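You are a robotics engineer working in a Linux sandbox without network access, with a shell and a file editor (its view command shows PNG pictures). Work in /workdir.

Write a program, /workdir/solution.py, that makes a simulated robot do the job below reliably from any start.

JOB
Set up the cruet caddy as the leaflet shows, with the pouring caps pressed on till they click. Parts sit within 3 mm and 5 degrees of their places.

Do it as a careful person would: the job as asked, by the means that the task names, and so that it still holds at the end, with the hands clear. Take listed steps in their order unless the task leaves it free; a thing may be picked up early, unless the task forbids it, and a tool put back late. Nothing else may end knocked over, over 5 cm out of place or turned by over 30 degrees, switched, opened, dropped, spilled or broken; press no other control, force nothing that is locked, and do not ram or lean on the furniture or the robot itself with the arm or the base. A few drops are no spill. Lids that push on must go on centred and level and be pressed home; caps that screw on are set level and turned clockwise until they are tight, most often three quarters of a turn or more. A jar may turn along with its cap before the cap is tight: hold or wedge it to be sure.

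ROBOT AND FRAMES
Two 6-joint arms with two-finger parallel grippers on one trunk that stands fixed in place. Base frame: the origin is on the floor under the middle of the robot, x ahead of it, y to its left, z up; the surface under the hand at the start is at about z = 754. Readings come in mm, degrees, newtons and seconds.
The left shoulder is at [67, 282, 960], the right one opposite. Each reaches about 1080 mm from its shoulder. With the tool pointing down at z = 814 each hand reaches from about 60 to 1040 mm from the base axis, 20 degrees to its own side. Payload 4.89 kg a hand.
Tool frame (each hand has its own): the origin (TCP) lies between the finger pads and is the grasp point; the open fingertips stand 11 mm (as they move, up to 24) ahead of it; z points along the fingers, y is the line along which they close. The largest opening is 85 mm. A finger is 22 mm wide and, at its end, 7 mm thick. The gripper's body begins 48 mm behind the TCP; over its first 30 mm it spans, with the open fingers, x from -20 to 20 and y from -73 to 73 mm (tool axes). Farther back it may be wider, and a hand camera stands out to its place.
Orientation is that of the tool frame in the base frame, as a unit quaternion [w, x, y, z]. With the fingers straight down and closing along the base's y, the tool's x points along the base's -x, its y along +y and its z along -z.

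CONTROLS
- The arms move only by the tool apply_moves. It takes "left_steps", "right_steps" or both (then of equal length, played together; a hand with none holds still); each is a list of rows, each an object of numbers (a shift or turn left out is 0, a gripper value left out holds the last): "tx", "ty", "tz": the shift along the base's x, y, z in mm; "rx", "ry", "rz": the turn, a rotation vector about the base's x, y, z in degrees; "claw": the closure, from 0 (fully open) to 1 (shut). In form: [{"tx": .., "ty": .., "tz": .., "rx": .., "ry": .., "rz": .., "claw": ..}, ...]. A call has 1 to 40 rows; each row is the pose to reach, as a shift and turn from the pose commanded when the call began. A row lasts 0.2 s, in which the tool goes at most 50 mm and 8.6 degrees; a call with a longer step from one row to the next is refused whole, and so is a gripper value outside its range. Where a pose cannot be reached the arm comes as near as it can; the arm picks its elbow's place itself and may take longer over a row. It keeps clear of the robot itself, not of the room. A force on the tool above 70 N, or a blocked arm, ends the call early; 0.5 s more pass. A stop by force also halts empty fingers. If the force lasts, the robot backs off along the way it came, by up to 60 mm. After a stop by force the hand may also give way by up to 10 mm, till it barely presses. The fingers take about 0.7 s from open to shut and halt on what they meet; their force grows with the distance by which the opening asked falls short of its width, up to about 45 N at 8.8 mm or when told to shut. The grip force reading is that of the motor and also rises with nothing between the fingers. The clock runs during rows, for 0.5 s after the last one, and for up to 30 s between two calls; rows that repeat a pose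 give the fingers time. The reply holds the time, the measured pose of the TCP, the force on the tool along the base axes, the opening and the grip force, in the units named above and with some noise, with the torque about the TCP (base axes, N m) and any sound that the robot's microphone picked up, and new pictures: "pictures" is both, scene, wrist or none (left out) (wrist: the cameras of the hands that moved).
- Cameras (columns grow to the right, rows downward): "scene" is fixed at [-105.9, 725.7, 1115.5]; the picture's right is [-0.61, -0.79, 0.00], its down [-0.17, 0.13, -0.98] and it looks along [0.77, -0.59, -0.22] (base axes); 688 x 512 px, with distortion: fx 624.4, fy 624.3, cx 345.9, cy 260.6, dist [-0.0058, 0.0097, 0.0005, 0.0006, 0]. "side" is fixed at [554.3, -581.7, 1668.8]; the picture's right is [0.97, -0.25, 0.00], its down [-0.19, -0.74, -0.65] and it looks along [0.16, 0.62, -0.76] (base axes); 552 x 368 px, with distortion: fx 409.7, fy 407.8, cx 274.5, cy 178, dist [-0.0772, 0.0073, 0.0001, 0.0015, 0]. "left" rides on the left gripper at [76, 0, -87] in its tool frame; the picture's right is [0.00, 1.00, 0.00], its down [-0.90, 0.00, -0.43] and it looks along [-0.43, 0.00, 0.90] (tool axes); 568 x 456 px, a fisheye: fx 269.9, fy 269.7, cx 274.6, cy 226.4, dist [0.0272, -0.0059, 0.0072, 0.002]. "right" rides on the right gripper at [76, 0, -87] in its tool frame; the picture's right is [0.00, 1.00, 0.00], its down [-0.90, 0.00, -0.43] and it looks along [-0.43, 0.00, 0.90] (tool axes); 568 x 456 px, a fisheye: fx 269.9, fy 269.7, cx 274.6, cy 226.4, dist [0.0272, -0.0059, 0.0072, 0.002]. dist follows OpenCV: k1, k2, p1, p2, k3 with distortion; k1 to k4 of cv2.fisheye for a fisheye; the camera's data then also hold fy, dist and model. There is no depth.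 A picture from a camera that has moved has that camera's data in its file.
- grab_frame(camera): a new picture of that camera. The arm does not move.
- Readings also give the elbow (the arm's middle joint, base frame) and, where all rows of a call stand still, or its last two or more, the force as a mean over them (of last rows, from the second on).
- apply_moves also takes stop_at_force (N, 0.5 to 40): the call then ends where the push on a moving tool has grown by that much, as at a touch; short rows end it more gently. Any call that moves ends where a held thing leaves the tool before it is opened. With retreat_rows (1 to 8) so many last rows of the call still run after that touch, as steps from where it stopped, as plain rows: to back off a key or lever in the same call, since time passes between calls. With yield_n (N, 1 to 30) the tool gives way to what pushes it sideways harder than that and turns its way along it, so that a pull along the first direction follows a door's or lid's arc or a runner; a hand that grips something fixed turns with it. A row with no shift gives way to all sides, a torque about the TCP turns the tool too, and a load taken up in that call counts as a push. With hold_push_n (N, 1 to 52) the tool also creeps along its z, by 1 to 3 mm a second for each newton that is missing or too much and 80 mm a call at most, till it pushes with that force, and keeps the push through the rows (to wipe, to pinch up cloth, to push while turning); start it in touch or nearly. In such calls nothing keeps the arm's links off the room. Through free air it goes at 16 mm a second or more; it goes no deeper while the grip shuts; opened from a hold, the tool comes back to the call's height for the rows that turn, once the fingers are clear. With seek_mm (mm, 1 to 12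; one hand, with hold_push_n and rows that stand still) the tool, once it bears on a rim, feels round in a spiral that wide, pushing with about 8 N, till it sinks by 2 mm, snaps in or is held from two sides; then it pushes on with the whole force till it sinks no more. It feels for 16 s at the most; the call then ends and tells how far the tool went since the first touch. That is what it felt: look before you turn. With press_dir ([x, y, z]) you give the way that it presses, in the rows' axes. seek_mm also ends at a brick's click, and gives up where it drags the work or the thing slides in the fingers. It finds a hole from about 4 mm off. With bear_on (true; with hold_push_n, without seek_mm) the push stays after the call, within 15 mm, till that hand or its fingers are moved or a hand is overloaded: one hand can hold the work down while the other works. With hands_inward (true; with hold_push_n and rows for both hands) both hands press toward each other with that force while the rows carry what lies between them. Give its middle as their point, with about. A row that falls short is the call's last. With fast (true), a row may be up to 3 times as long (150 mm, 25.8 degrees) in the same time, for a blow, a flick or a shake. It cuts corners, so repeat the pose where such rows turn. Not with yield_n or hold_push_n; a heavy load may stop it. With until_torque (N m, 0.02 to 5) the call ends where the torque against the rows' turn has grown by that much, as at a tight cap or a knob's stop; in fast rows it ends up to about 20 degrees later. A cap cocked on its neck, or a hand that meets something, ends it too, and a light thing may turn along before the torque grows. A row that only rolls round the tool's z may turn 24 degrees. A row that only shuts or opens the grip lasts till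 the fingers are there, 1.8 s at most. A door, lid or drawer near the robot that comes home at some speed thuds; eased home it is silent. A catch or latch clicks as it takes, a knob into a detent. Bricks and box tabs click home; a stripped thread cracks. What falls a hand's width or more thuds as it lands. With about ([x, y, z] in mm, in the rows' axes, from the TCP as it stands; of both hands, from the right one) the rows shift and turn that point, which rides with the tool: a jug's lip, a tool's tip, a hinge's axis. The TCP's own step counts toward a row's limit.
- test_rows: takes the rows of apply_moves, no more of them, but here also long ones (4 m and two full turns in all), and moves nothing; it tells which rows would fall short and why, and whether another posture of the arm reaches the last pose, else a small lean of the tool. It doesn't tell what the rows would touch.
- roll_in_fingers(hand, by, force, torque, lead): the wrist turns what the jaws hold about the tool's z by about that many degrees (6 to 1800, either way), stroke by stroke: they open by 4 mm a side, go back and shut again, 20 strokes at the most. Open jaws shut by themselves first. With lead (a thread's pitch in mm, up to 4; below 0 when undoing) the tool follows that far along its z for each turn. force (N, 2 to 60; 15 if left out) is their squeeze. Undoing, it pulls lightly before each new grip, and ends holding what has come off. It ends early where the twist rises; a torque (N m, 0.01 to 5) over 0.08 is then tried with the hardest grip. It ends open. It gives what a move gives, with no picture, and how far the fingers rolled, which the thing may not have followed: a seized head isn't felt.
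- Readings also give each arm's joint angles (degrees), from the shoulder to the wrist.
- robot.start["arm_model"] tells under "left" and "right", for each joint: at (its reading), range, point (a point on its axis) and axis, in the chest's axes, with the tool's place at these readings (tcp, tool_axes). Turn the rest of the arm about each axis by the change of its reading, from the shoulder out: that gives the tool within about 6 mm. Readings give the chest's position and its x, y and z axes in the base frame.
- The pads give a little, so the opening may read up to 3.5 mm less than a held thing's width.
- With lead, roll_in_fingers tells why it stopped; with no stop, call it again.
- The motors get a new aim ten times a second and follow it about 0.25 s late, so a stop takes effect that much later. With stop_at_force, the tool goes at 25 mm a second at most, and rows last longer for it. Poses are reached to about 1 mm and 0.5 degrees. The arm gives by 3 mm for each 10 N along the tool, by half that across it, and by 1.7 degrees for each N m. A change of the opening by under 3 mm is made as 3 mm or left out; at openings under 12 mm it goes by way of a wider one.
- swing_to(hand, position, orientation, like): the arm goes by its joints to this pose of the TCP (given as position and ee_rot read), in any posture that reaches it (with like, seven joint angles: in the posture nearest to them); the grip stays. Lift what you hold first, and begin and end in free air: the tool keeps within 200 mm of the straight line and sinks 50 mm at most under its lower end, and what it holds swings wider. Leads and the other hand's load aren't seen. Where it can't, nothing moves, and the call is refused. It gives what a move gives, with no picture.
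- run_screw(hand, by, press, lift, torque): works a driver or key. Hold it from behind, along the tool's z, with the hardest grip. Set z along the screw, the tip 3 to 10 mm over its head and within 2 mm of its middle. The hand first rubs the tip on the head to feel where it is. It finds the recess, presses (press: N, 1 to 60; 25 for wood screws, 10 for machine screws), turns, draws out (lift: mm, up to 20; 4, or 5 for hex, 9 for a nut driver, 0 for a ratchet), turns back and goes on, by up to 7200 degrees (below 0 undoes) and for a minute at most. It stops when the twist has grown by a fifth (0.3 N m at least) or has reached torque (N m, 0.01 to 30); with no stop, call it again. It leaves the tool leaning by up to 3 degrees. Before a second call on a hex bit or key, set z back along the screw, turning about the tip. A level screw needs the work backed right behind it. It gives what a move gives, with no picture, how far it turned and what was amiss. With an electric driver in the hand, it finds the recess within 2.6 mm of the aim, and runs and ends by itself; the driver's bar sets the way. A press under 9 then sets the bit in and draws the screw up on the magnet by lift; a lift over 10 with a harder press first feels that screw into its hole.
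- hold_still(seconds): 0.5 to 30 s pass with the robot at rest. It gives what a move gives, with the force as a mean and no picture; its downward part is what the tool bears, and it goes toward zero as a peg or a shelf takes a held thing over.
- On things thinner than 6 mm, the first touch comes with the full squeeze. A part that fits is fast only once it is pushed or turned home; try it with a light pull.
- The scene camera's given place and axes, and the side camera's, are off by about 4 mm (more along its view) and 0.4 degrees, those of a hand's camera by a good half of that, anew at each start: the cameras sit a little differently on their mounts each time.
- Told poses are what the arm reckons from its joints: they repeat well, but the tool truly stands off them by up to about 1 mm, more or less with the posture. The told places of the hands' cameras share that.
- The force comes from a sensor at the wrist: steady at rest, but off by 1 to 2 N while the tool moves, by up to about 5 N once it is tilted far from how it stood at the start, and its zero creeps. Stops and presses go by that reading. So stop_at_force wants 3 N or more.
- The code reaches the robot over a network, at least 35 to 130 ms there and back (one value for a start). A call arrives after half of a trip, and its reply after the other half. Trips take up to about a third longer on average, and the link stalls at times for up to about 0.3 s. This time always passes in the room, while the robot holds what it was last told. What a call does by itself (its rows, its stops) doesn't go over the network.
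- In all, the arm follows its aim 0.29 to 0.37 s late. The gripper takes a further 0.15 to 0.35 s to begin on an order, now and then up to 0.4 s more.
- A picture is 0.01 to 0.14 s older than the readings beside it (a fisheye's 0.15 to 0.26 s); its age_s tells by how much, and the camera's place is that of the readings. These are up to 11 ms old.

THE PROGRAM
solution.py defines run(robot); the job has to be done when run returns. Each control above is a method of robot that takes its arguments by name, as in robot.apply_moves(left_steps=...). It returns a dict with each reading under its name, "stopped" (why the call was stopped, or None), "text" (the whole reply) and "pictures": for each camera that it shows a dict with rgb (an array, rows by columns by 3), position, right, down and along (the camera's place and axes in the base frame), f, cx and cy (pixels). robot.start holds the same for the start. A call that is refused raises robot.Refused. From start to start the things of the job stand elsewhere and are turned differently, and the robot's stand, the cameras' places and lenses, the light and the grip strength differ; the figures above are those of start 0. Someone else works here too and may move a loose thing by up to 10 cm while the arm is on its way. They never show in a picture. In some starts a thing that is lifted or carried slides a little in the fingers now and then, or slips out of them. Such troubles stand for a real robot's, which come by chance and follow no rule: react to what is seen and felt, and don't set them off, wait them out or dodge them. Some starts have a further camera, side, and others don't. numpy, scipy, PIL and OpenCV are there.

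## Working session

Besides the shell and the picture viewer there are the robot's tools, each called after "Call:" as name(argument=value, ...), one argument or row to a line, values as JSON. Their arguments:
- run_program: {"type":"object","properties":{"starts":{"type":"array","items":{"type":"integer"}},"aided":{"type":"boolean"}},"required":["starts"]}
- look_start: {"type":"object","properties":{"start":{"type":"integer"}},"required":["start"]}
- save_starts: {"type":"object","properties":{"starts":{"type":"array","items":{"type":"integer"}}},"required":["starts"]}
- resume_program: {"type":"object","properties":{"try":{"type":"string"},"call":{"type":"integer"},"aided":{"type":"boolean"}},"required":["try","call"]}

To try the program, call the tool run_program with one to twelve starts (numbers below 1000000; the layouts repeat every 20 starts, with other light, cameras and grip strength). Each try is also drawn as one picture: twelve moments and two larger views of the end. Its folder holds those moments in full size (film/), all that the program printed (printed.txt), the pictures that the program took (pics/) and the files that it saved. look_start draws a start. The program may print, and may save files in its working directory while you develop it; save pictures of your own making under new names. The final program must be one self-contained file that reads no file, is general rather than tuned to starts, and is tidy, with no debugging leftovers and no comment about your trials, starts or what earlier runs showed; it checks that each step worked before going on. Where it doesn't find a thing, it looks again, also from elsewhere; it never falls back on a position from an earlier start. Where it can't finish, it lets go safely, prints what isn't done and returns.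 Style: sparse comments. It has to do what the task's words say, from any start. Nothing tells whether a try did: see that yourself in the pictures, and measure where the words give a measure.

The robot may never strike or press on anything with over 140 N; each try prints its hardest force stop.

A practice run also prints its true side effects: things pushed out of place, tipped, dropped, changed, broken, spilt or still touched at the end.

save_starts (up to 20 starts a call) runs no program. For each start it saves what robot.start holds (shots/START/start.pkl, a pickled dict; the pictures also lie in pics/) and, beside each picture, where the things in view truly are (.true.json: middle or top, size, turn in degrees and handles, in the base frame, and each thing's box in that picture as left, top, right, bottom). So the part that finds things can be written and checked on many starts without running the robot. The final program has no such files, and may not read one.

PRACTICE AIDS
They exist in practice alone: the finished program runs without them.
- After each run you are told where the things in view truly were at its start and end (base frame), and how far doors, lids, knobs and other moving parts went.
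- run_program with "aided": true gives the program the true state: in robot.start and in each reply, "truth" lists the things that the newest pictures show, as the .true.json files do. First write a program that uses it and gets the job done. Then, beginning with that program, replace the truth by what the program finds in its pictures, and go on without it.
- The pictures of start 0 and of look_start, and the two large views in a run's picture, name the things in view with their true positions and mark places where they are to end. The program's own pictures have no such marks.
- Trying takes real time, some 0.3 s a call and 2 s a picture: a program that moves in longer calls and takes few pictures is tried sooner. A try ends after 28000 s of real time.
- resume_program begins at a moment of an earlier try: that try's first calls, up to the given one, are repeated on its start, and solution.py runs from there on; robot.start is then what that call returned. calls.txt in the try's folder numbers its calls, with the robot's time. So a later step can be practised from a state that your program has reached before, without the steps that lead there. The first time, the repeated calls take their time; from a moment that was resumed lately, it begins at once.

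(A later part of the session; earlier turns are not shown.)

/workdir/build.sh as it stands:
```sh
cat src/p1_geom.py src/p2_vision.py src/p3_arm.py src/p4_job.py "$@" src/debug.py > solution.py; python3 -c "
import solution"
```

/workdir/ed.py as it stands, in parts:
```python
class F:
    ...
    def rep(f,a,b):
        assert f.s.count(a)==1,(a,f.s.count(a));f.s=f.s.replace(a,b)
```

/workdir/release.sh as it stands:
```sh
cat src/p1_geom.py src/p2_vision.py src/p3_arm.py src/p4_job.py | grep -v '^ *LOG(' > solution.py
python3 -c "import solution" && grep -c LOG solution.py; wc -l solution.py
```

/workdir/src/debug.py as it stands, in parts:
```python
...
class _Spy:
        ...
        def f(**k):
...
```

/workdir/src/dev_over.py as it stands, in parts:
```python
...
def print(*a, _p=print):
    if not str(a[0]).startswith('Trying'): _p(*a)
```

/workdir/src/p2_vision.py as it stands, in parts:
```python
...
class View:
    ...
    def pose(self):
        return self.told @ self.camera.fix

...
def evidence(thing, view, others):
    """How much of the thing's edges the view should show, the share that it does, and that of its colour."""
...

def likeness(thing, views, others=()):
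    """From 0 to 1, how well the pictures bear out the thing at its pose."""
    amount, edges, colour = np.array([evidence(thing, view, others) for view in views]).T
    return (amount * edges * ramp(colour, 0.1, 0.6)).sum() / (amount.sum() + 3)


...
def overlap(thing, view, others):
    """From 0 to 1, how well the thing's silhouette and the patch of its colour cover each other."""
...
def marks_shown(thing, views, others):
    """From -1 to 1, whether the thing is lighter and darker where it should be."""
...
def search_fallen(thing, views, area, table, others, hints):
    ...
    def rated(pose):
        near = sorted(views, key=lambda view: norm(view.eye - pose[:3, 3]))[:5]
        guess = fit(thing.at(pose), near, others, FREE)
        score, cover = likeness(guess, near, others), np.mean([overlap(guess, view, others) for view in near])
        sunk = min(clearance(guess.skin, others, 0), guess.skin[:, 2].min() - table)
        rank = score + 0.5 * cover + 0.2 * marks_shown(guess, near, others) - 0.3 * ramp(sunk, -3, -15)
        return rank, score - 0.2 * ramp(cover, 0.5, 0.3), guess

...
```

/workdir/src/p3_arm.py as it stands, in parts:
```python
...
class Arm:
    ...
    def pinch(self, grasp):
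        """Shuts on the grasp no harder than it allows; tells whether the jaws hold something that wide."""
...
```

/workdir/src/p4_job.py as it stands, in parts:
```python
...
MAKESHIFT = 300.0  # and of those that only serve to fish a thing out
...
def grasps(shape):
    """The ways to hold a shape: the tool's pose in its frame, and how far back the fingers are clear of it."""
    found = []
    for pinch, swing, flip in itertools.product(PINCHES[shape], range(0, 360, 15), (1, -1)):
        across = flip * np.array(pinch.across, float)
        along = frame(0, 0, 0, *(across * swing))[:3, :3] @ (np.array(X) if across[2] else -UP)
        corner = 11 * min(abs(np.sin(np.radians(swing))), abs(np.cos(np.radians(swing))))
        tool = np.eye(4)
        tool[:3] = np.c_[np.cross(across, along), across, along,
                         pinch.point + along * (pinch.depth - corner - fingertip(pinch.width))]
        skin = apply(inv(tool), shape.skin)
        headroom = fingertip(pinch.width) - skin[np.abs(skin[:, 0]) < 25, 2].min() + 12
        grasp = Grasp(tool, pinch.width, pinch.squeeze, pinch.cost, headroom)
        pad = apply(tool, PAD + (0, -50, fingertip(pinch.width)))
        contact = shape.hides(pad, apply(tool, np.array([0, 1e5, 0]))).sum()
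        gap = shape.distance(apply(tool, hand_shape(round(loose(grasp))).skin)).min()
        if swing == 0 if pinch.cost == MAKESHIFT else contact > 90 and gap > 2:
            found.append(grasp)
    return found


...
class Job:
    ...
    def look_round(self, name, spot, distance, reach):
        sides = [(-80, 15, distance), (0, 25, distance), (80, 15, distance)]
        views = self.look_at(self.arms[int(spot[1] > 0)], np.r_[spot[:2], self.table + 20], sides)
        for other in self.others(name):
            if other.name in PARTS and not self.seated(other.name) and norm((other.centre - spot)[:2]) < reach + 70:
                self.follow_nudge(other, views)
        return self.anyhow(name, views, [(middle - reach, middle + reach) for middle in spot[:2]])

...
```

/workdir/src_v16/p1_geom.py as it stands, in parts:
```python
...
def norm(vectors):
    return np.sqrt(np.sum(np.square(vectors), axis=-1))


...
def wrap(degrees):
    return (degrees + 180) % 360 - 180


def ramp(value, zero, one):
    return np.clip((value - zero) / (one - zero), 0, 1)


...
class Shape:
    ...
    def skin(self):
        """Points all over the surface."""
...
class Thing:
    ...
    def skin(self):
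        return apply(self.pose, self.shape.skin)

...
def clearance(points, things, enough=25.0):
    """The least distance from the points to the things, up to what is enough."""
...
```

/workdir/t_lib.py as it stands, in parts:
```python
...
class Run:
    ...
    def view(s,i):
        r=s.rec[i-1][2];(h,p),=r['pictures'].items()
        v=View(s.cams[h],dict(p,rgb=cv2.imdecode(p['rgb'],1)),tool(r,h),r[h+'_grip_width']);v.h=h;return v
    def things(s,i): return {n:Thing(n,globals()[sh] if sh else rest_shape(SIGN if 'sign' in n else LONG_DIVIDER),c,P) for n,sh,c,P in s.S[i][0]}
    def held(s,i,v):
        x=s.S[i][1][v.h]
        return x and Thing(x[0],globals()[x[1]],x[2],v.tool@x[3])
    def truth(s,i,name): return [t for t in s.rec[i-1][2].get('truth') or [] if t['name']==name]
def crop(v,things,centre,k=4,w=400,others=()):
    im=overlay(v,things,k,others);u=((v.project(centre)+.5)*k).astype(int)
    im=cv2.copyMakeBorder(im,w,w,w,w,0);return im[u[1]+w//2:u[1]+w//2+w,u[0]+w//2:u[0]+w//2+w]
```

```bash
cd /workdir && cat > e.py <<'EOF'
from ed import F
with F('p2_vision.py') as f:
    f.rep('''def likeness(thing, views, others=()):
    """From 0 to 1, how well the pictures bear out the thing at its pose."""
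    amount, edges, colour = np.array([evidence(thing, view, others) for view in views]).T
    return (amount * edges * ramp(colour, 0.1, 0.6)).sum() / (amount.sum() + 3)
''','''def borne_out(thing, views, others):
    """How much of the thing's edges the pictures bear out, and what share that is."""
    amount, edges, colour = np.array([evidence(thing, view, others) for view in views]).T
    borne = (amount * edges * ramp(colour, 0.1, 0.6)).sum()
    return borne / len(views), borne / (amount.sum() + 3)


def likeness(thing, views, others=()):
    return borne_out(thing, views, others)[1]
''')
    f.rep('''        score, cover = likeness(guess, near, others), np.mean([overlap(guess, view, others) for view in near])
        sunk = min(clearance(guess.skin, others, 0), guess.skin[:, 2].min() - table)
        rank = score + 0.5 * cover + 0.2 * marks_shown(guess, near, others) - 0.3 * ramp(sunk, -3, -15)
''','''        amount, score = borne_out(guess, near, others)
        cover = np.mean([overlap(guess, view, others) for view in near])
        sunk = min(clearance(guess.skin, others, 0), guess.skin[:, 2].min() - table)
        rank = (score + 0.25 * np.log(amount + 10) + 0.5 * cover + 0.2 * marks_shown(guess, near, others)
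                - 0.3 * ramp(sunk, -3, -15))
''')
with F('p4_job.py') as f:
    f.rep('''        sides = [(-80, 15, distance), (0, 25, distance), (80, 15, distance)]
''','''        anew = wrap(120 * self.tries[name]) / 5
        sides = [(yaw + anew, lean, distance) for yaw, lean in ((-80, 15), (0, 25), (80, 15))]
''')
    f.rep('''        if swing == 0 if pinch.cost == MAKESHIFT else contact > 90 and gap > 2:
            found.append(grasp)
''','''        usable = swing == 0 if pinch.cost == MAKESHIFT else contact > 90 and gap > 2
        if usable:
            found.append(grasp)
''')
EOF
python3 e.py; cat src/dev_over.py src/dev_drop.py src/debug.py; cat seq.sh; ls runs | tail -30; df -h /workdir | tail -1
```

```text
_hover = Job.hover
_DROPPED = set()
def _drop_hover(self, arm, name, height):
    rng = np.random.default_rng(int(self.table * 1000))
    chosen = list(PARTS)[rng.choice([0, 0, 1, 1, 2, 3, 5, 7]):]
    rng = np.random.default_rng(int(self.table * 1000) + list(PARTS).index(name))
    if name in _DROPPED or name not in chosen or name == 'number sign' != chosen[0]:
        return _hover(self, arm, name, height)
    _DROPPED.add(name)
    _, goal = self.best_twin(arm, arm.held.at(self.goal(name)), arm.grasp, loose(arm.grasp), height)
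    end = raised(goal, self.table + 150 - goal[2, 3]) @ inv(arm.held.pose)
    way = (end - arm.pose)[:3, 3] * (1, 1, 0)
    end = moved(end, -unit(way) * rng.uniform(0, 50), (0, 0, rng.uniform(-30, 30)))
    self.travel(arm, arm.within_reach(moved(end, -70 * unit(way))))
    arm.drive([arm.within_reach(moved(end, -k * unit(way))) for k in (60, 45, 30, 15, 0, 0, 0, 0)], loose(arm.grasp))
    LOG('TROUBLE DROP')
    raise Trouble('drop')
Job.hover = _drop_hover
TRIES = 5
def print(*a, _p=print):
    if not str(a[0]).startswith('Trying'): _p(*a)


_take, _drive = Job.take, Arm.drive
_DROPPED, _LEFT = {'number sign'}, [None]
def _take2(self, name, route, rise):
    rng = np.random.default_rng(int(self.table * 1000) + list(PARTS).index(name))
    _LEFT[0] = None if name in _DROPPED or rng.random() > 0.6 else int(rng.uniform(5, 36))
    _take(self, name, route, rise)
def _drive2(self, poses, opening=None, **k):
    if self.held and _LEFT[0] is not None and not k and opening is None:
        if _LEFT[0] < len(poses):
            n, _LEFT[0] = _LEFT[0], None
            _DROPPED.add(self.held.name)
            if n > 2:
                _drive(self, poses[:n - 2])
            _drive(self, poses[max(0, n - 2):n + 3], loose(self.grasp))
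            _drive(self, [self.pose] * 3)
            LOG('TROUBLE DROP')
            raise Trouble('drop')
        _LEFT[0] -= len(poses)
    return _drive(self, poses, opening, **k)
Job.take, Arm.drive = _take2, _drive2
def print(*a, _p=print):
    if not a[0].startswith('Trying'): _p(*a)


import pickle, traceback, time as _time
_LINES = []
_REC = []
def _fmt(a):
    if isinstance(a, np.ndarray) and a.shape == (4, 4):
        return '<' + ' '.join('%.2f' % v for v in a[:3, 3]) + ' | ' + ' '.join('%.2f' % v for v in turn_of(a)) + '>'
    if isinstance(a, (np.ndarray, tuple, list)):
        return '(' + ' '.join(_fmt(v) for v in a) + ')'
    if isinstance(a, (float, np.floating)):
        return '%.2f' % a
    return str(a)
def LOG(*a):
    _LINES.append('[%d] ' % len(_REC) + ' '.join(_fmt(v) for v in a))
class _Spy:
    def __init__(s, r):
        s._r = r; s.start = r.start; s.Refused = r.Refused
    def __getattr__(s, n):
        def f(**k):
            r = getattr(s._r, n)(**k)
            c = dict(r)
            if c.get('pictures'):
                c['pictures'] = {h: dict(p, rgb=cv2.imencode('.png', np.asarray(p['rgb']))[1]) for h, p in r['pictures'].items()}
            _REC.append((n, k, c))
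            if c.get('pictures'):
                _STATE[len(_REC)] = ([_pack(t) for t in _JOB[0].others()], {a.name: a.held and _pack(a.held) for a in _JOB[0].arms})
            x = {a: b for a, b in r.items() if b and a not in ('pictures', 'text', 'truth', 'time') and not a.startswith(('left', 'right', 'chest', 'stopped '))}
            if 'stopped' in x: x['stopped'] = x['stopped'][:75]
            if x: LOG('  *', x)
            return r
        return f
_run, _init, _JOB, _STATE = run, Job.__init__, [], {}
_NM = {id(v): k for k, v in list(globals().items()) if isinstance(v, Shape)}
_pack = lambda t: (t.name, _NM.get(id(t.shape)), t.colour, t.pose)
Job.__init__ = lambda s, r: _JOB.insert(0, s) or _init(s, r)
def run(robot):
    t0 = _time.process_time()
    try:
        _run(_Spy(robot))
    except Exception:
        LOG(traceback.format_exc()); print(traceback.format_exc()[-600:])
    LOG('cpu', _time.process_time() - t0)
    open('log.txt', 'w').write('\n'.join(_LINES) + '\n')
    pickle.dump((robot.start, _REC), open('rec.pkl', 'wb'))
    pickle.dump((_STATE, {a.name: (a.camera.fix, a.camera.zoom, a.camera.mounts) for a in _JOB[0].arms}, _JOB[0].table), open('state.pkl', 'wb'))
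python3 fin.py "$@" | sed -E 's/TROUBLE (the )?//g; s/fell short: stopped in row//g; s/is not where it was/lost/g; s/no hand can take the [a-z ]*/nohand/g; s/\|?[0-9]{2,}\.[0-9][^|[]*/|X/g'
014_start101
014_start108
015_start108
016_start115
016_start117
017_start120
017_start121
017_start122
017_start123
017_start124
017_start125
017_start126
017_start127
017_start128
017_start129
017_start130
017_start135
018_start131
018_start132
018_start133
018_start134
018_start136
018_start138
019_start139
019_start140
019_start141
019_start143
019_start146
019_start149
019_start150
/dev/vda        252G  6.1G   76G   8% /
```

```bash
cd /workdir && sed -i 's/^TRIES = 5/TRIES = 7/' src/dev_over.py && sh build.sh src/dev_over.py && python3 -c "import solution"
```

```text
(no output)
```

Call:
run_program(
  starts=[139,140,149,150,151,152],
  aided=true,
)

```text
start 139: the program ran to its end; ended at 1169 s after 420 calls; force stops 0; side effects: none; picture: runs/020_start139/film.png
truly, at the start (base frame, mm): cruet caddy middle [570.0, 41.0, 765.0], turned 171.0 degrees; long divider middle [616.0, 287.0, 776.0], turned -67.0 degrees; short divider middle [539.0, 254.0, 776.0], turned -67.0 degrees; number sign middle [749.0, 303.0, 820.0], turned -92.0 degrees; soy cruet middle [775.0, 149.0, 792.0], turned -98.0 degrees; vinegar cruet middle [646.0, -219.0, 792.0], turned 75.0 degrees; chilli pot middle [480.0, -296.0, 772.0], turned -107.0 degrees; chilli pot lid middle [707.0, -115.0, 757.0], turned 158.0 degrees; wipes carton middle [828.0, -237.0, 780.0], turned -165.0 degrees; pouring cap middle [714.0, 38.0, 755.0], turned 105.0 degrees; pouring cap middle [564.0, -181.0, 755.0], turned 19.0 degrees; divider rest middle [577.0, 270.0, 753.0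], turned -67.0 degrees; sign rest middle [749.0, 303.0, 753.0], turned -92.0 degrees
truly, at the end (base frame, mm): cruet caddy middle [570.0, 42.0, 765.0], turned 171.0 degrees; long divider middle [572.0, 51.0, 776.0], turned 171.0 degrees; short divider middle [585.0, 49.0, 776.0], turned -99.0 degrees; number sign middle [559.0, -28.0, 820.0], turned 171.0 degrees; soy cruet middle [614.0, 11.0, 800.0], turned 178.0 degrees; vinegar cruet middle [625.0, 77.0, 800.0], turned 112.0 degrees; chilli pot middle [539.0, 89.0, 780.0], turned 172.0 degrees; chilli pot lid middle [548.0, 112.0, 821.0], turned 174.0 degrees; wipes carton middle [533.0, 23.0, 788.0], turned -9.0 degrees; pouring cap middle [614.0, 11.0, 853.0], turned 6.0 degrees; pouring cap middle [625.0, 77.0, 853.0], turned 41.0 degrees; divider rest middle [578.0, 270.0, 753.0], turned -67.0 degrees
Not done: chilli pot, pot lid

start 140: the program ran to its end; ended at 2620 s after 889 calls; force stops 0; side effects: none; picture: runs/020_start140/film.png
truly, at the start (base frame, mm): cruet caddy middle [622.0, 186.0, 777.0], turned 62.0 degrees; long divider middle [647.0, 460.0, 788.0], turned -84.0 degrees; short divider middle [563.0, 451.0, 788.0], turned -84.0 degrees; number sign middle [767.0, 474.0, 832.0], turned -71.0 degrees; soy cruet middle [846.0, 209.0, 804.0], turned -68.0 degrees; vinegar cruet middle [747.0, 11.0, 804.0], turned -30.0 degrees; chilli pot middle [971.0, -257.0, 784.0], turned 49.0 degrees; chilli pot lid middle [867.0, 57.0, 768.0], turned 9.0 degrees; wipes carton middle [708.0, -252.0, 791.0], turned -101.0 degrees; pouring cap middle [565.0, -111.0, 767.0], turned -179.0 degrees; pouring cap middle [736.0, -88.0, 767.0], turned -58.0 degrees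; divider rest middle [605.0, 455.0, 765.0], turned -84.0 degrees
truly, at the end (base frame, mm): cruet caddy middle [622.0, 186.0, 777.0], turned 62.0 degrees; long divider middle [630.0, 181.0, 788.0], turned 62.0 degrees; short divider middle [624.0, 169.0, 788.0], turned -28.0 degrees; number sign middle [560.0, 218.0, 832.0], turned 62.0 degrees; soy cruet middle [578.0, 154.0, 812.0], turned -107.0 degrees; vinegar cruet middle [638.0, 123.0, 812.0], turned -39.0 degrees; chilli pot middle [677.0, 196.0, 792.0], turned -118.0 degrees; chilli pot lid middle [676.0, 196.0, 829.0], turned 62.0 degrees; wipes carton middle [616.0, 227.0, 799.0], turned -118.0 degrees; pouring cap middle [578.0, 154.0, 865.0], turned 39.0 degrees; pouring cap middle [638.0, 123.0, 865.0], turned 75.0 degrees; divider rest middle [605.0, 455.0, 765.0], turned -84.0 degrees
The caddy is set up.

start 149: the program ran to its end; ended at 2896 s after 912 calls; force stops 0; side effects: cd pot lid was dropped, not set down; cd wipes was dropped, not set down; cd vinegar was dropped, not set down; cd pot was dropped, not set down; picture: runs/020_start149/film.png
truly, at the start (base frame, mm): cruet caddy middle [729.0, 64.0, 766.0], turned -33.0 degrees; long divider middle [669.0, 313.0, 777.0], turned -87.0 degrees; short divider middle [586.0, 308.0, 777.0], turned -87.0 degrees; number sign middle [806.0, 326.0, 821.0], turned -73.0 degrees; soy cruet middle [607.0, -287.0, 793.0], turned 89.0 degrees; vinegar cruet middle [619.0, -465.0, 793.0], turned -40.0 degrees; chilli pot middle [544.0, -140.0, 773.0], turned -95.0 degrees; chilli pot lid middle [816.0, -152.0, 757.0], turned 128.0 degrees; wipes carton middle [818.0, -329.0, 780.0], turned 58.0 degrees; pouring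 cap middle [682.0, -163.0, 756.0], turned 151.0 degrees; pouring cap middle [489.0, 51.0, 756.0], turned 43.0 degrees; divider rest middle [627.0, 311.0, 754.0], turned -87.0 degrees; sign rest middle [806.0, 326.0, 754.0], turned -73.0 degrees
truly, at the end (base frame, mm): cruet caddy middle [730.0, 64.0, 766.0], turned -33.0 degrees; long divider middle [724.0, 56.0, 777.0], turned -33.0 degrees; short divider middle [712.0, 64.0, 777.0], turned -123.0 degrees; number sign middle [768.0, 123.0, 821.0], turned -33.0 degrees; soy cruet middle [702.0, 111.0, 801.0], turned -153.0 degrees; vinegar cruet middle [665.0, 54.0, 801.0], turned -3.0 degrees; chilli pot middle [734.0, 8.0, 781.0], turned -33.0 degrees; chilli pot lid middle [733.0, 8.0, 818.0], turned 148.0 degrees; wipes carton middle [770.0, 66.0, 788.0], turned -33.0 degrees; pouring cap middle [702.0, 111.0, 854.0], turned -78.0 degrees; pouring cap middle [665.0, 54.0, 854.0], turned 129.0 degrees; divider rest middle [575.0, 273.0, 754.0], turned -101.0 degrees
The caddy is set up.

start 150: the program ran to its end; ended at 2583 s after 780 calls; force stops 0; side effects: cd wipes broken; cd soy was dropped, not set down; cd pot was dropped, not set down; cd vinegar was dropped, not set down; picture: runs/020_start150/film.png
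truly, at the start (base frame, mm): cruet caddy middle [806.0, 84.0, 773.0], turned -9.0 degrees; long divider middle [681.0, 356.0, 784.0], turned -89.0 degrees; short divider middle [597.0, 356.0, 784.0], turned -89.0 degrees; number sign middle [897.0, 453.0, 828.0], turned -87.0 degrees; soy cruet middle [791.0, -321.0, 800.0], turned -115.0 degrees; vinegar cruet middle [682.0, -141.0, 800.0], turned 73.0 degrees; chilli pot middle [746.0, -58.0, 780.0], turned -20.0 degrees; chilli pot lid middle [585.0, -46.0, 764.0], turned 138.0 degrees; wipes carton middle [840.0, -90.0, 787.0], turned -118.0 degrees; pouring cap middle [477.0, -141.0, 763.0], turned -132.0 degrees; pouring cap middle [660.0, 150.0, 763.0], turned -95.0 degrees; divider rest middle [639.0, 356.0, 761.0], turned -89.0 degrees; sign rest middle [897.0, 453.0, 761.0], turned -87.0 degrees
truly, at the end (base frame, mm): cruet caddy middle [806.0, 84.0, 773.0], turned -9.0 degrees; long divider middle [805.0, 75.0, 784.0], turned -9.0 degrees; short divider middle [791.0, 77.0, 784.0], turned 80.0 degrees; number sign middle [818.0, 153.0, 828.0], turned 171.0 degrees; soy cruet middle [763.0, 116.0, 808.0], turned 64.0 degrees; vinegar cruet middle [752.0, 51.0, 808.0], turned -1.0 degrees; chilli pot middle [835.0, 39.0, 788.0], turned -10.0 degrees; chilli pot lid middle [585.0, -46.0, 764.0], turned 138.0 degrees; wipes carton middle [827.0, 44.0, 855.0], turned 80.0 degrees; pouring cap middle [763.0, 116.0, 861.0], turned -43.0 degrees; pouring cap middle [752.0, 51.0, 861.0], turned -100.0 degrees; divider rest middle [640.0, 356.0, 761.0], turned -90.0 degrees
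Not done: wipes carton, pot lid

start 151: the program ran to its end; ended at 1573 s after 454 calls; force stops 0; side effects: none; picture: runs/020_start151/film.png
truly, at the start (base frame, mm): cruet caddy middle [537.0, 110.0, 766.0], turned -26.0 degrees; long divider middle [593.0, 399.0, 777.0], turned -62.0 degrees; short divider middle [518.0, 360.0, 777.0], turned -62.0 degrees; number sign middle [742.0, 387.0, 821.0], turned -102.0 degrees; soy cruet middle [741.0, -31.0, 793.0], turned 101.0 degrees; vinegar cruet middle [775.0, 124.0, 793.0], turned 59.0 degrees; chilli pot middle [463.0, -246.0, 773.0], turned -3.0 degrees; chilli pot lid middle [615.0, -51.0, 758.0], turned 172.0 degrees; wipes carton middle [466.0, -366.0, 781.0], turned 39.0 degrees; pouring cap middle [523.0, -144.0, 756.0], turned -108.0 degrees; pouring cap middle [893.0, -75.0, 756.0], turned 172.0 degrees; divider rest middle [555.0, 379.0, 754.0], turned -62.0 degrees; sign rest middle [742.0, 387.0, 754.0], turned -102.0 degrees; leaflet middle [950.0, 218.0, 876.0], turned -83.0 degrees
truly, at the end (base frame, mm): cruet caddy middle [537.0, 110.0, 766.0], turned -26.0 degrees; long divider middle [533.0, 102.0, 777.0], turned -26.0 degrees; short divider middle [520.0, 107.0, 777.0], turned -116.0 degrees; number sign middle [567.0, 172.0, 821.0], turned 154.0 degrees; soy cruet middle [505.0, 153.0, 801.0], turned 130.0 degrees; vinegar cruet middle [474.0, 91.0, 801.0], turned 33.0 degrees; chilli pot middle [463.0, -246.0, 773.0], turned -3.0 degrees; chilli pot lid middle [615.0, -51.0, 758.0], turned 172.0 degrees; wipes carton middle [466.0, -366.0, 781.0], turned 39.0 degrees; pouring cap middle [523.0, -144.0, 756.0], turned -108.0 degrees; pouring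 cap middle [546.0, 42.0, 764.0], turned 147.0 degrees; divider rest middle [556.0, 379.0, 754.0], turned -62.0 degrees
Not done: blue cap, red cap, chilli pot, wipes carton, pot lid

start 152: the program ran to its end; ended at 472 s after 155 calls; force stops 0; side effects: none; picture: runs/020_start152/film.png
truly, at the start (base frame, mm): cruet caddy middle [763.0, -34.0, 766.0], turned 140.0 degrees; long divider middle [742.0, 231.0, 777.0], turned -100.0 degrees; short divider middle [660.0, 245.0, 777.0], turned -100.0 degrees; number sign middle [872.0, 170.0, 821.0], turned -110.0 degrees; soy cruet middle [744.0, -295.0, 793.0], turned -30.0 degrees; vinegar cruet middle [663.0, -241.0, 793.0], turned -170.0 degrees; chilli pot middle [740.0, -452.0, 773.0], turned -13.0 degrees; chilli pot lid middle [488.0, -351.0, 758.0], turned -1.0 degrees; wipes carton middle [1019.0, -383.0, 781.0], turned -90.0 degrees; pouring cap middle [533.0, -55.0, 756.0], turned -28.0 degrees; pouring cap middle [599.0, -416.0, 756.0], turned 36.0 degrees; divider rest middle [701.0, 238.0, 754.0], turned -100.0 degrees
truly, at the end (base frame, mm): cruet caddy middle [763.0, -34.0, 766.0], turned 140.0 degrees; long divider middle [769.0, -26.0, 777.0], turned 140.0 degrees; short divider middle [780.0, -36.0, 777.0], turned 50.0 degrees; number sign middle [882.0, 181.0, 821.0], turned -110.0 degrees; soy cruet middle [744.0, -295.0, 793.0], turned -30.0 degrees; vinegar cruet middle [663.0, -241.0, 793.0], turned -170.0 degrees; chilli pot middle [740.0, -452.0, 773.0], turned -13.0 degrees; chilli pot lid middle [488.0, -351.0, 758.0], turned -1.0 degrees; wipes carton middle [1019.0, -383.0, 781.0], turned -90.0 degrees; pouring cap middle [533.0, -55.0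, 756.0], turned -28.0 degrees; pouring cap middle [599.0, -416.0, 756.0], turned 36.0 degrees
Not done: number sign, vinegar cruet, soy cruet, blue cap, red cap, chilli pot, wipes carton, pot lid
```

```bash
cd /workdir && sh seq.sh runs/020_* | cut -c1-1500; cat t_lib.py | head -60; cat lg.sh call.py
```

```text
020_start139 0.6|1.1|0.1|1.0|0.8|5.5|1.0|2.2 z4 yaw-2 tilt89 [420] cpu |X
     lon. sho.. nums. vin. soy. blu. red. chi![237]<0.88 32><0.79 31> chi. wip![290]<0.94 91><0.97 90> wipR. wip. pot![361]<0.68 3><0.55 4> pot. pot{[401] pot lid lost} chi{[407] left arm  1 (left hand): t} chi{[411] left arm  8 (left hand): t} chi{[417] left arm  1 (left hand): t} chi{[418] left arm  3 (left hand): t}
020_start140 0.7|0.3|0.9|0.2|1.1|0.7|0.6|0.5 [889] cpu |X
     lon![46]<0.86 90><0.92 90> lonH.. sho![112]<0.83 96><0.90 96> shoH............. num. vin![227]<0.90 90><0.90 91> vinR. vin. soy![295]<0.63 4><0.58 0> soy. blu{[336] blue cap lost}<0.95 2><0.91 2> blu![364]<0.15 144><0.52 36><0.95 1><0.89 2> bluR. blu... red![471]<0.90 142><0.86 145> redHR. red. chiRs. chi![577]<0.82 106><0.82 105> chiR. chi. wip![645]<0.95 127><0.94 127> wipHR. wip. pot{[720] pot lid lost}<0.97 1><0.88 1> pot![748]<0.94 1><0.91 1> pot. vins..{[810] vinegar cruet does not go in}.<0.82 90><0.80 92> vinR. vin.
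020_start149 0.8|1.1|0.3|1.1|1.1|1.3|1.9|2.1 [912] cpu |X
     lon![46]<0.64 41><0.81 90> lonH. sho![110]<0.85 86><0.87 87> sho<0.89 89><0.89 88> shoH. num. vin![219]<0.85 90><0.89 92> vinHR. vin. soy![300]<0.71 92><0.80 91> soyR. soy. blu![369]<0.85 137><0.81 145> bluHR. blu. red![458]<0.81 87><0.79 92> red<0.81 136><0.75 140> red<0.87 149><0.70 147> red shi. redHR. red. chi![612]<0.78 89><0.81 90> chiH{[640] chilli pot lost}.<0.81 90><0.80 90> chiH{[665] chilli pot lost}<0.85 91><0.80 89> chi{[689] chilli pot lost}<0.86 90><0.81 90> chi{[710] chilli pot lost}<0.85 90><0.80 90> chiR. chi. wip![781]<0.89 179><0.96 90> wipHR. wip. pot![867]<0.92 2><0.91 1> pot.
020_start150 0.6|0.4|1.1|2.5|0.6|4.0|X|X[780] cpu |X
     lon{[45] left arm  8 (left hand): th}<0.86 90><0.86 91> lonH.. shos........ nums. vin![178]<0.82 133><0.75 133> vinH{[205] vinegar cruet lost}.<0.82 133><0.82 47> vinR. vin. soy![280]<0.72 1><0.64 0> soy. blu![333]<0.93 2><0.88 3> blu. red![389]<0.96 3><0.90 1> red. chi![445]<0.84 90><0.80 90> chi{[466] chilli pot lost}<0.88 90><0.81 90> chiRs. chi. wip{[540] wipes carton lost}<0.73 175><0.73 0> wipR. wip![583]<0.80 144><0.74 144> wipH{[613] wipes carton lost}<0.67 144><0.29 162><0.72 77><0.72 129> wipH{[670] wipes carton lost}.<0.70 129><0.66 129> wipH{[711] wipes carton lost}<0.73 129><0.32 114><0.74 134><0.41 35><0.73 115><0.51 138>{[778] wipes carton is nowhere to be seen}
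020_start151 0.6|0.6|1.1|1.2|0.4|X|X|X[454] cpu |X
     lon. sho![72]<0.62 110><0.53 59><0.95 92><0.91 90> shoH..... num. vin![196]<0.91 92><0.85 91> vinR. vin. soy![262]<0.54 0><0.72 0> soy. blu![314]<0.88 2><0.91 5> blu<0.87 6><0.83 2> blu{[360] blue cap lost}<0.91 3><0.85 4> blu{[383] blue cap lost}<0.90 2><0.82 5> blu{[406] blue cap lost}<0.88 3><0.83 2> blu{[429] blue cap lost}<0.92 3><0.86 3> blu{[452] blue cap lost}
020_start152 0.7|0.3|X|X|X|X|X|X[155] cpu |X
     lon. sho![72]<0.85 98><0.84 97> shoH. num{[129] number sign lost}<0.98 4><0.95 176> numH{[143] left arm fell short: None} numH{[145] left arm fell short: None} numH{[147] left arm fell short: None} numH{[149] left arm fell short: None} numH{[151] left arm fell short: None} numH{[153] left arm fell short: None}
import sys,pickle,time
exec(open('src/p1_geom.py').read()+open('src/p2_vision.py').read())
np.set_printoptions(precision=2,suppress=True,linewidth=170)
cv2.setNumThreads(1)
def tool(r,h):
    w,x,y,z=r[h+'_ee_rot'];return frame(*r[h+'_position'],*Rotation.from_quat([x,y,z,w]).as_rotvec(degrees=True))
yaw=lambda T:np.degrees(np.arctan2(T[1,0],T[0,0]))
def load(n):
    T,log=pickle.load(open(f'data/survey{n}.pkl','rb'));cams={'left':Camera(),'right':Camera()};V=[]
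    for name,h,p,r in log:
        p['rgb']=cv2.imdecode(p['rgb'],1);v=View(cams[h],p,tool(r,h),85);v.kind=name;v.h=h;V.append(v)
    return T,cams,V
SH={'cruet caddy':(CADDY,'wood'),'leaflet':(LEAFLET,'white'),'number sign':(SIGN,'wood'),'long divider':(LONG_DIVIDER,'wood'),'short divider':(SHORT_DIVIDER,'wood'),'wipes carton':(CARTON,'orange'),'vinegar cruet':(CRUET,'white'),'soy cruet':(CRUET,'black'),'chilli pot':(POT,'green'),'chilli pot lid':(LID,'green'),'pouring cap':(CAP,'red')}
def true_thing(t):
    sh,c=SH[t['name']];P=frame(*t['centre'][:2],t['foot_top_z'][0],rz=t['yaw'])
    if sh is LEAFLET: P=P@frame(y=-96.5)@LEAFLET_LEAN
    return Thing(t['name'],sh,c,P)
def colmap(v):
    px=np.dstack(np.meshgrid(np.arange(568),np.arange(456)));o=np.zeros((456,568,3))
    for c,k in dict(wood=(0,130,130),orange=(0,100,255),red=(60,0,255),blue=(255,0,0),green=(0,255,0),white=(200,200,200),black=(90,0,90)).items(): o+=v.has_colour(c,px)[...,None]*k
    return np.clip(o,0,255).astype(np.uint8)
def overlay(v,things,k=1,others=()):
    im=cv2.resize((255*(v.lens['rgb'][...,::-1]/255.)**.75).astype(np.uint8),None,fx=k,fy=k,interpolation=cv2.INTER_CUBIC)
    for t in things:
        e=visible_edges(t,v,[o for o in list(things)+list(others) if o is not t])
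        for u in (v.project(apply(t.pose,e[0]))+.5)*k-.5: cv2.circle(im,(int(u[0]*8),int(u[1]*8)),6,(0,0,255),-1,cv2.LINE_AA,3)
    return im
class Run:
    def __init__(s,d):
        import rp
        d='runs/'+d if not d.startswith('runs') else d
        s.S,c,s.table=rp.replay(d);s.start,s.rec=pickle.load(open(d+'/rec.pkl','rb'));s.cams={};s.d=d
        for h in c:
            s.cams[h]=Camera();s.cams[h].fix,s.cams[h].zoom,s.cams[h].mounts=c[h]
    def view(s,i):
        r=s.rec[i-1][2];(h,p),=r['pictures'].items()
        v=View(s.cams[h],dict(p,rgb=cv2.imdecode(p['rgb'],1)),tool(r,h),r[h+'_grip_width']);v.h=h;return v
    def things(s,i): return {n:Thing(n,globals()[sh] if sh else rest_shape(SIGN if 'sign' in n else LONG_DIVIDER),c,P) for n,sh,c,P in s.S[i][0]}
    def held(s,i,v):
        x=s.S[i][1][v.h]
        return x and Thing(x[0],globals()[x[1]],x[2],v.tool@x[3])
    def truth(s,i,name): return [t for t in s.rec[i-1][2].get('truth') or [] if t['name']==name]
def crop(v,things,centre,k=4,w=400,others=()):
    im=overlay(v,things,k,others);u=((v.project(centre)+.5)*k).astype(int)
    im=cv2.copyMakeBorder(im,w,w,w,w,0);return im[u[1]+w//2:u[1]+w//2+w,u[0]+w//2:u[0]+w//2+w]
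awk -F'[][]' -v a=$2 -v b=$3 '$2>=a && $2<=b' runs/$1/log.txt | grep -v -E "standing|changed by as much" | cut -c1-140
import sys,pickle
from solution import *
import solution as S
np.set_printoptions(precision=0,suppress=True,linewidth=200)
def show(d,ids,text=True):
    s,rec=pickle.load(open('runs/'+d+'/rec.pkl','rb'))
    class R: start=s
    for i in ids:
        n,k,r=rec[i-1];h='left' if 'left_steps' in k else 'right';a=Arm(R,h);a.reply=rec[i-2][2];P=a.pose;w=k[h+'_steps'][-1];a.reply=r
        E=moved(P,[w[x] for x in('tx','ty','tz')],[w[x] for x in('rx','ry','rz')])
        f=lambda T:'%s z%s p%s'%(T[:3,3],100*T[:3,2],np.array(a.posture(T)))
        sys.stdout.write('%s %d %s %drows %s -> %s\n   got %s j%s %s\n'%(d,i,h,len(k[h+'_steps']),f(P),f(E),f(a.pose),np.array(r[h+'_joint angles']),' '.join(l for l in r['text'].split('\n') if not l.startswith(('left_','right_','time','chest')))[:260] if text else ''))
if __name__=='__main__':
    for a in sys.argv[1:]:
        d,*ids=a.split(',');show(d,map(int,ids))
```

```bash
cd /workdir && sh lg.sh 020_start152 120 147; python3 call.py 020_start152,142,143; echo; sh lg.sh 020_start139 375 420; python3 call.py 020_start139,406,407,411
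```

```text
[126] track caddy <-0.14 -0.16 -0.52 | -0.00 0.00 -0.02> 0.84
[126] track short divider <-0.28 -0.14 -0.00 | 0.00 -0.00 0.05> 0.95
[126] sits short divider <-13.86 -9.78 8.00 | 0.00 0.00 90.05> <-0.28 -0.14 -0.00 | 0.00 -0.00 0.05>
[126] == number sign 38 ((13.70 left 8 0.00 0.00))
[129] track number sign <-1.42 -1.91 -0.01 | 0.00 -0.00 -1.00> 0.35
[129] TROUBLE the number sign is not where it was
[135] anyhow number sign 0.98 (881.44 180.63 78.81) 4.27
[141] anyhow number sign 0.95 (881.56 180.82 78.68) 175.65
[141] == number sign 38 ((129.14 left 8 60.10 60.00) (3.89 right 8 60.00 0.00))
[143] TROUBLE the left arm fell short: None
[143] == number sign 38 ((149.14 left 8 60.10 60.00) (3.89 right 8 60.00 0.00))
[145] TROUBLE the left arm fell short: None
[145] == number sign 38 ((169.14 left 8 60.10 60.00) (3.89 right 8 60.00 0.00))
[147] TROUBLE the left arm fell short: None
[147] == number sign 38 ((189.14 left 8 60.10 60.00) (3.89 right 8 60.00 0.00))
020_start152 142 left 3rows [870. 172. 919.] z[ 19.  17. -97.] p[728. -11.  50.] -> [870. 172. 942.] z[ 19.  17. -97.] p[734. -11.  50.]
   got [870. 172. 941.] z[ 19.  17. -97.] p[734. -11.  50.] j[ 11.  49.   0.  52. 111. 102.  50.] left joints allow a turn about the tool's z of: [220.0, -120.0]
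020_start152 143 left 29rows [870. 172. 941.] z[ 19.  17. -97.] p[734. -11.  50.] -> [822.  51. 885.] z[ 27.  82. -50.] p[800. -31. -71.]
   got [850. 130. 943.] z[-20.   2. -98.] p[816. -11.  -4.] j[11. 72.  0.  2. 62. 89. -4.] left hand out of reach, approached as far as the arm can: row 10 (row 10: joint 3 at its end (1 is at the shoulder); short by 4.0 mm and 6.0 degrees) left joints allow a turn about the tool's z of: [170.0, -180.0]

[376] anyhow pot lid 0.55 (544.35 87.47 75.15) 4.10
[376] == pot lid 0 ((9.80 right 21 4.10 0.00))
[380] track pot lid <1.49 -0.27 0.05 | -0.00 0.00 0.07> 0.54
[382] track pot lid <1.36 0.04 0.02 | 0.01 -0.03 -0.48> 0.44
[386] grip 19.50 28.30
[386] held 0.34
[389] load <-0.00 0.00 0.31 | 0.00 -0.00 0.00> 0.57 0.57
[389] track caddy <0.03 0.21 0.33 | -0.00 0.00 0.02> 0.84
[391] lowered 1.42 <-0.13 0.20 1.42 | 0.18 0.15 -0.14>
[399] track caddy <0.01 -0.52 -0.07 | 0.00 0.00 -0.02> 0.84
[399] track pot lid <2.90 -0.75 0.00 | -0.00 -0.00 -1.02> 0.60
[399] sits pot lid <36.90 -44.25 61.00 | 0.00 -0.00 -1.09> <2.25 -1.26 0.00 | -0.00 -0.00 -1.02>
[399] == pot lid 0 ((8.02 right 21 0.00 0.00))
[401] track pot lid <-1.83 -1.05 0.00 | -0.00 -0.00 1.57> 0.49
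[401] TROUBLE the pot lid is not where it was
[401] == chilli pot 0 ((18.12 left 4 0.00 0.00))
[404] track chilli pot <-2.92 -1.12 0.00 | 0.00 -0.00 -0.60> 0.69
[406] track chilli pot <0.14 0.10 -0.00 | -0.00 0.00 -0.36> 0.63
[407] == chilli pot 0 ((20.55 left 4 0.00 0.00))
[410] track chilli pot <-0.33 -0.50 -0.00 | 0.00 -0.00 0.26> 0.73
[411] == chilli pot 0 ((58.61 left 4 0.00 0.00))
[414] track chilli pot <0.33 0.03 0.00 | 0.00 0.00 0.68> 0.81
[416] track chilli pot <-0.39 0.02 0.00 | 0.00 -0.00 -0.09> 0.74
[417] == chilli pot 0 ((60.90 left 4 0.00 0.00))
[418]   * {'stopped': 'stopped in row 3 (left hand): the held thing left the tool; the commanded p'}
[418] TROUBLE the left arm fell short: stopped in row 3 (left hand): the held thing left the tool; the commanded pose is now the measured on
[420] cpu 192.67
020_start139 406 left 1rows [542. 114. 846.] z[  -0.   -0. -100.] p[473. -19.   8.] -> [542. 114. 846.] z[  -0.   -0. -100.] p[473. -19.   8.]
   got [542. 114. 846.] z[  -0.   -0. -100.] p[473. -19.   8.] j[ 19.  23.   0. 109. 132.  90.   8.] left joints allow a turn about the tool's z of: [180.0, -160.0]
020_start139 407 left 6rows [542. 114. 846.] z[  -0.   -0. -100.] p[473. -19.   8.] -> [542. 114. 846.] z[   0.   -0. -100.] p[473. -19.   8.]
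   got [542. 113. 853.] z[   0.   -2. -100.] p[472. -18.   8.] j[ 18.  22.   0. 110. 132.  89.   8.] left joints allow a turn about the tool's z of: [180.0, -160.0] stopped in row 1 (left hand): the force on the tool changed by as much as was asked; the commanded pose now lies on the row's line, as far along as the tool got
020_start139 411 left 8rows [501.  97. 906.] z[  -0.   -0. -100.] p[469. -22. -79.] -> [501.  98. 846.] z[   0.   -0. -100.] p[448. -22. -79.]
   got [502.  98. 860.] z[   1.    0. -100.] p[450. -22. -79.] j[ 22.  19.   0. 113. 133.  90. -79.] left joints allow a turn about the tool's z of: [90.0, -250.0] stopped in row 8 (left hand): the force on the tool changed by as much as was asked; the commanded pose now lies on the row's line, as far along as the tool got
```

```bash
cd /workdir && cat > t_v.py <<'EOF'
from t_lib import *
TN={'pot lid':'chilli pot lid','blue cap':'pouring cap','red cap':'pouring cap'}
def show(specs,k=2,w=420,cols=3):
    ims=[]
    for d,i,name in specs:
        R=Run(d);i=max(j for j in R.S if j<=i);v=R.view(i);T=R.things(i);tr=R.truth(i,TN.get(name,name))
        c=np.array(min(tr,key=lambda t:norm(t['centre']-v.eye))['centre']) if tr else T[name].centre
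        print(d,i,name,[(np.round(t['centre']),t['tilt'],t['yaw']) for t in tr],T[name].centre if name in T else None)
        h=R.held(i,v)
        ims.append(crop(v,[h] if h else [T[name]] if name in T else [],c,k,w,[t for n,t in T.items() if n!=name]))
    while len(ims)%cols: ims.append(0*ims[0])
    cv2.imwrite('v/a.png',np.vstack([np.hstack(ims[j:j+cols]) for j in range(0,len(ims),cols)]))
if __name__=='__main__':
    k=float(sys.argv[1]);S=[]
    for a in sys.argv[2:]:
        d,n,*ids=a.split(',');S+=[(d,int(i),n) for i in ids]
    show(S,k)
EOF
python3 t_v.py 1.5 "020_start152,number sign,137,139,141" "020_start139,pot lid,361,376,399"
```

```text
020_start152 137 number sign [(array([882., 181., 821.]), 5, -110.0)] None
020_start152 139 number sign [(array([882., 181., 821.]), 5, -110.0)] None
020_start152 141 number sign [(array([882., 181., 821.]), 5, -110.0)] None
020_start139 357 pot lid [(array([ 707., -115.,  757.]), 0, 158.0)] [ 707.06 -114.99  757.61]
020_start139 376 pot lid [(array([547.,  77., 823.]), 38, 140.0)] None
020_start139 399 pot lid [(array([541.,  76., 823.]), 35, 138.0)] [543.27  89.41 817.62]
```

View /workdir/v/a.png

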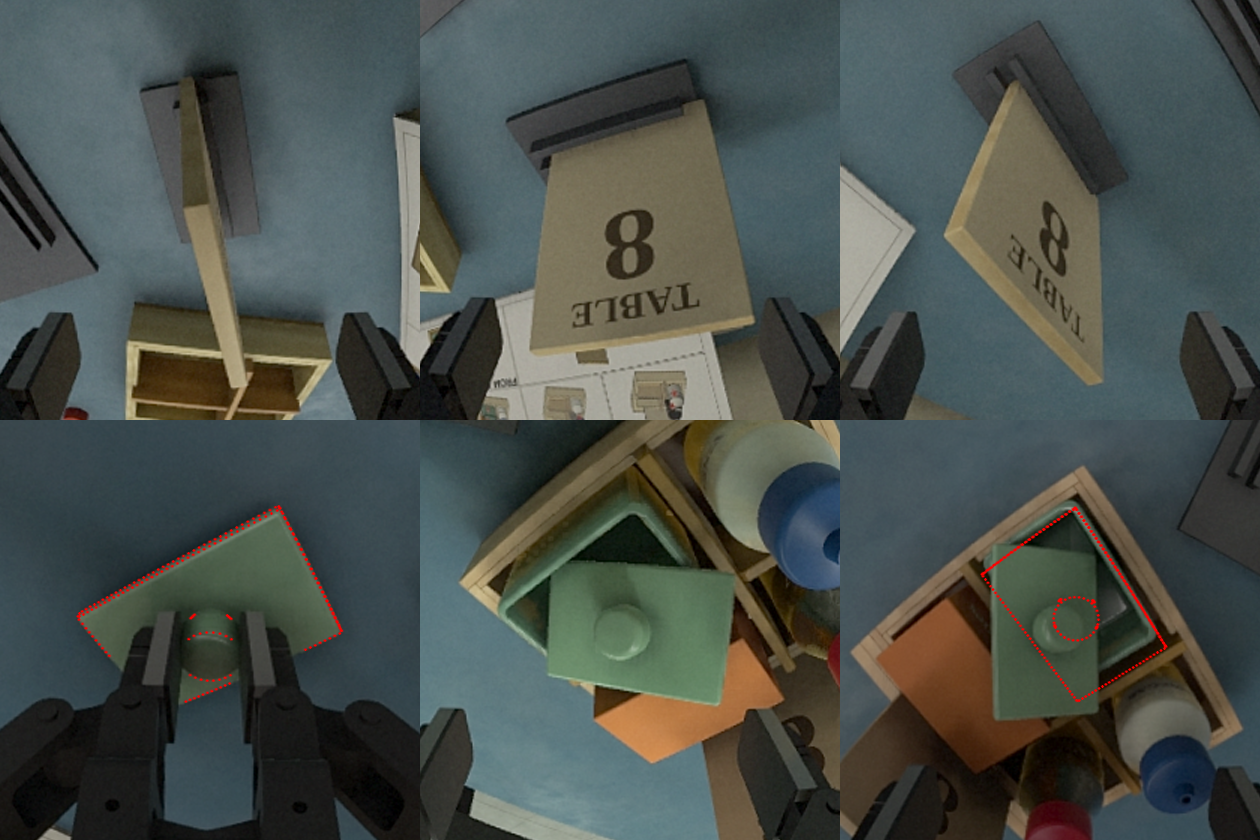

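```bash
cd /workdir && sh lg.sh 020_start151 314 385 | cut -c1-120; echo; sh lg.sh 020_start149 612 712 | grep -v "track caddy"| cut -c1-120; echo; sh lg.sh 020_start150 530 715| grep -v "track caddy"| cut -c1-120
```

```text
[314]   * {'heard': 'thud'}
[314] TROUBLE DROP
[314] TROUBLE drop
[321] anyhow blue cap 0.88 (574.96 50.58 21.08) 2.06
[329] anyhow blue cap 0.91 (575.07 50.73 21.12) 4.72
[329] == blue cap 10 ()
[329] drag (-28.59 -9.10 0.00)
[344] anyhow blue cap 0.87 (546.00 41.03 20.18) 5.96
[352] anyhow blue cap 0.83 (545.95 41.28 20.81) 1.90
[352] == blue cap 10 ((127.15 left 34 0.00 0.00))
[355] track blue cap <-0.04 0.35 -0.36 | 0.00 0.00 -0.00> 0.88
[357] track blue cap <0.31 -0.08 0.34 | 0.00 0.00 -0.00> 0.79
[360] TROUBLE the blue cap is not where it was
[367] anyhow blue cap 0.91 (546.56 40.72 20.68) 2.95
[375] anyhow blue cap 0.85 (546.41 41.18 20.60) 3.99
[375] == blue cap 10 ((121.70 left 34 0.00 0.00))
[378] track blue cap <-0.62 0.19 -0.35 | -0.00 -0.00 0.00> 0.90
[380] track blue cap <0.17 -0.03 0.26 | -0.00 -0.00 0.00> 0.80
[383] TROUBLE the blue cap is not where it was

[612]   * {'heard': 'thud'}
[612] TROUBLE DROP
[612] TROUBLE drop
[619] anyhow chilli pot 0.78 (656.38 -108.84 25.03) 89.00
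[627] anyhow chilli pot 0.81 (656.48 -108.46 24.87) 89.59
[627] == chilli pot 52 ((135.02 right 78 0.62 45.00) (3.60 left 4 45.00 0.00))
[629] track chilli pot <-0.65 -1.50 0.67 | 0.46 0.02 -0.02> 0.94
[631] track chilli pot <0.09 0.43 0.13 | 0.18 -0.11 -0.13> 0.88
[635] grip 78.00 39.10
[635] held 0.66
[640] track chilli pot <-0.04 -0.96 0.04 | 0.38 -0.02 -0.02> 0.35
[640] TROUBLE the chilli pot is not where it was
[643] load <0.01 -0.01 0.00 | -0.00 -0.06 0.00> 0.92 0.92
[645] lowered 0.41 <-0.65 0.41 -0.06 | 0.33 0.29 -0.01>
[654] anyhow chilli pot 0.81 (656.45 -108.59 25.41) 90.39
[661] anyhow chilli pot 0.80 (657.65 -108.74 24.71) 89.57
[661] == chilli pot 52 ((135.02 right 78 0.60 45.00) (3.60 left 4 45.00 0.00))
[663] track chilli pot <0.37 -0.90 0.57 | 0.70 -0.00 -0.09> 0.94
[665] track chilli pot <-0.05 -0.08 0.08 | 0.27 0.03 -0.10> 0.00
[665] TROUBLE the chilli pot is not where it was
[672] anyhow chilli pot 0.85 (655.85 -195.00 24.53) 90.58
[679] anyhow chilli pot 0.80 (656.25 -194.52 24.05) 89.40
[679] == chilli pot 52 ((49.46 right 4 44.43 45.00))
[681] track chilli pot <1.17 0.75 -1.70 | 0.67 -0.64 0.84> 0.70
[683] track chilli pot <0.01 -0.48 0.89 | 0.56 0.10 0.49> 0.80
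[687] grip 0.00 32.40
[687] held 0.17
[689] TROUBLE the chilli pot is not where it was
[696] anyhow chilli pot 0.86 (651.33 -211.26 25.91) 89.97
[703] anyhow chilli pot 0.81 (651.84 -211.22 24.69) 90.05
[703] == chilli pot 52 ((49.98 right 4 45.05 45.00))
[705] track chilli pot <-3.35 2.17 -9.15 | -1.12 0.32 0.19> 0.84
[707] track chilli pot <-0.41 -0.69 1.70 | 0.10 0.13 0.19> 0.66
[710] TROUBLE the chilli pot is not where it was

[530]   * {'stopped': 'stopped in row 4 (right hand): the held thing left the tool; the commanded '}
[536]   * {'stopped': 'stopped in row 4 (right hand): the held thing left the tool; the commanded ', 'heard': 'crack'}
[538] grip 66.40 0.10
[538] held 0.38
[540] TROUBLE the wipes carton is not where it was
[547] anyhow wipes carton 0.73 (844.72 -93.50 36.72) 175.21
[553] anyhow wipes carton 0.73 (846.82 -94.53 36.91) 0.40
[553] == wipes carton 52 ((61.36 left 80 30.01 30.00))
[556] track wipes carton <-0.72 1.90 -0.64 | 0.00 -0.00 -0.52> 0.81
[558] track wipes carton <0.02 -0.15 0.13 | 0.01 -0.00 -0.03> 0.86
[562] grip 79.20 4.60
[562] held 0.94
[563] relay
[566] load <0.00 0.00 0.03 | 0.00 0.05 -0.00> 0.98 0.98
[568] lowered -1.49 <-0.51 0.42 -1.49 | 0.25 0.21 0.29>
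[570] == wipes carton 52 ((34.79 left 80 0.00 0.00))
[573] track wipes carton <0.22 0.06 -0.68 | -0.00 -0.00 0.40> 0.78
[575] track wipes carton <-0.15 -0.15 -0.28 | -0.01 -0.00 -0.03> 0.81
[579] grip 79.60 4.50
[579] held 0.68
[583] TROUBLE DROP
[583] TROUBLE drop
[589] anyhow wipes carton 0.80 (835.64 31.53 101.36) 144.50
[595] anyhow wipes carton 0.74 (835.96 31.40 100.91) 144.46
[595] == wipes carton 52 ((86.93 right 50 39.46 52.50) (3.93 left 80 52.50 0.00))
[599] track wipes carton <-3.27 -0.28 -1.99 | 0.23 0.29 0.15> 0.82
[601] track wipes carton <1.58 0.10 1.02 | 0.05 -0.07 0.12> 0.78
[611] grip 46.00 4.40
[611] held 0.35
[613] TROUBLE the wipes carton is not where it was
[621] anyhow wipes carton 0.67 (835.44 32.38 99.82) 144.22
[628] anyhow wipes carton 0.29 (835.38 23.73 97.97) 162.41
[646] anyhow wipes carton 0.72 (833.45 34.87 82.64) 77.02
[653] anyhow wipes carton 0.72 (819.56 40.77 104.61) 128.77
[653] == wipes carton 52 ((105.15 right 50 32.60 52.50) (3.93 left 80 52.50 0.00))
[657] track wipes carton <-0.20 -1.22 -0.39 | -0.38 -0.14 -0.09> 0.81
[659] track wipes carton <0.58 0.15 0.57 | -0.18 -0.10 0.07> 0.83
[665] grip 47.30 7.40
[665] held 0.31
[670] track wipes carton <0.25 0.06 -0.06 | -0.12 0.17 0.06> 0.46
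[670] TROUBLE the wipes carton is not where it was
[673] load <-0.00 0.00 -0.27 | -0.00 -0.31 -0.00> 0.63 0.63
[675] lowered 0.34 <-0.32 0.56 0.13 | 0.38 -0.31 0.03>
[685] anyhow wipes carton 0.70 (822.33 42.36 106.33) 128.86
[692] anyhow wipes carton 0.66 (822.22 42.33 106.43) 128.91
[692] == wipes carton 52 ((85.94 right 50 33.36 52.50) (3.93 left 80 52.50 0.00))
[696] track wipes carton <1.05 -0.82 -0.11 | 0.13 -0.21 0.15> 0.76
[698] track wipes carton <-0.53 0.07 0.14 | 0.05 -0.10 -0.01> 0.68
[705]   * {'stopped': 'stopped in row 4 (right hand): the held thing left the tool; the commanded '}
[707]   * {'stopped': 'stopped in row 4 (right hand): the held thing left the tool; the commanded '}
[709] grip 66.00 0.10
[709] held 0.23
[711] TROUBLE the wipes carton is not where it was
```

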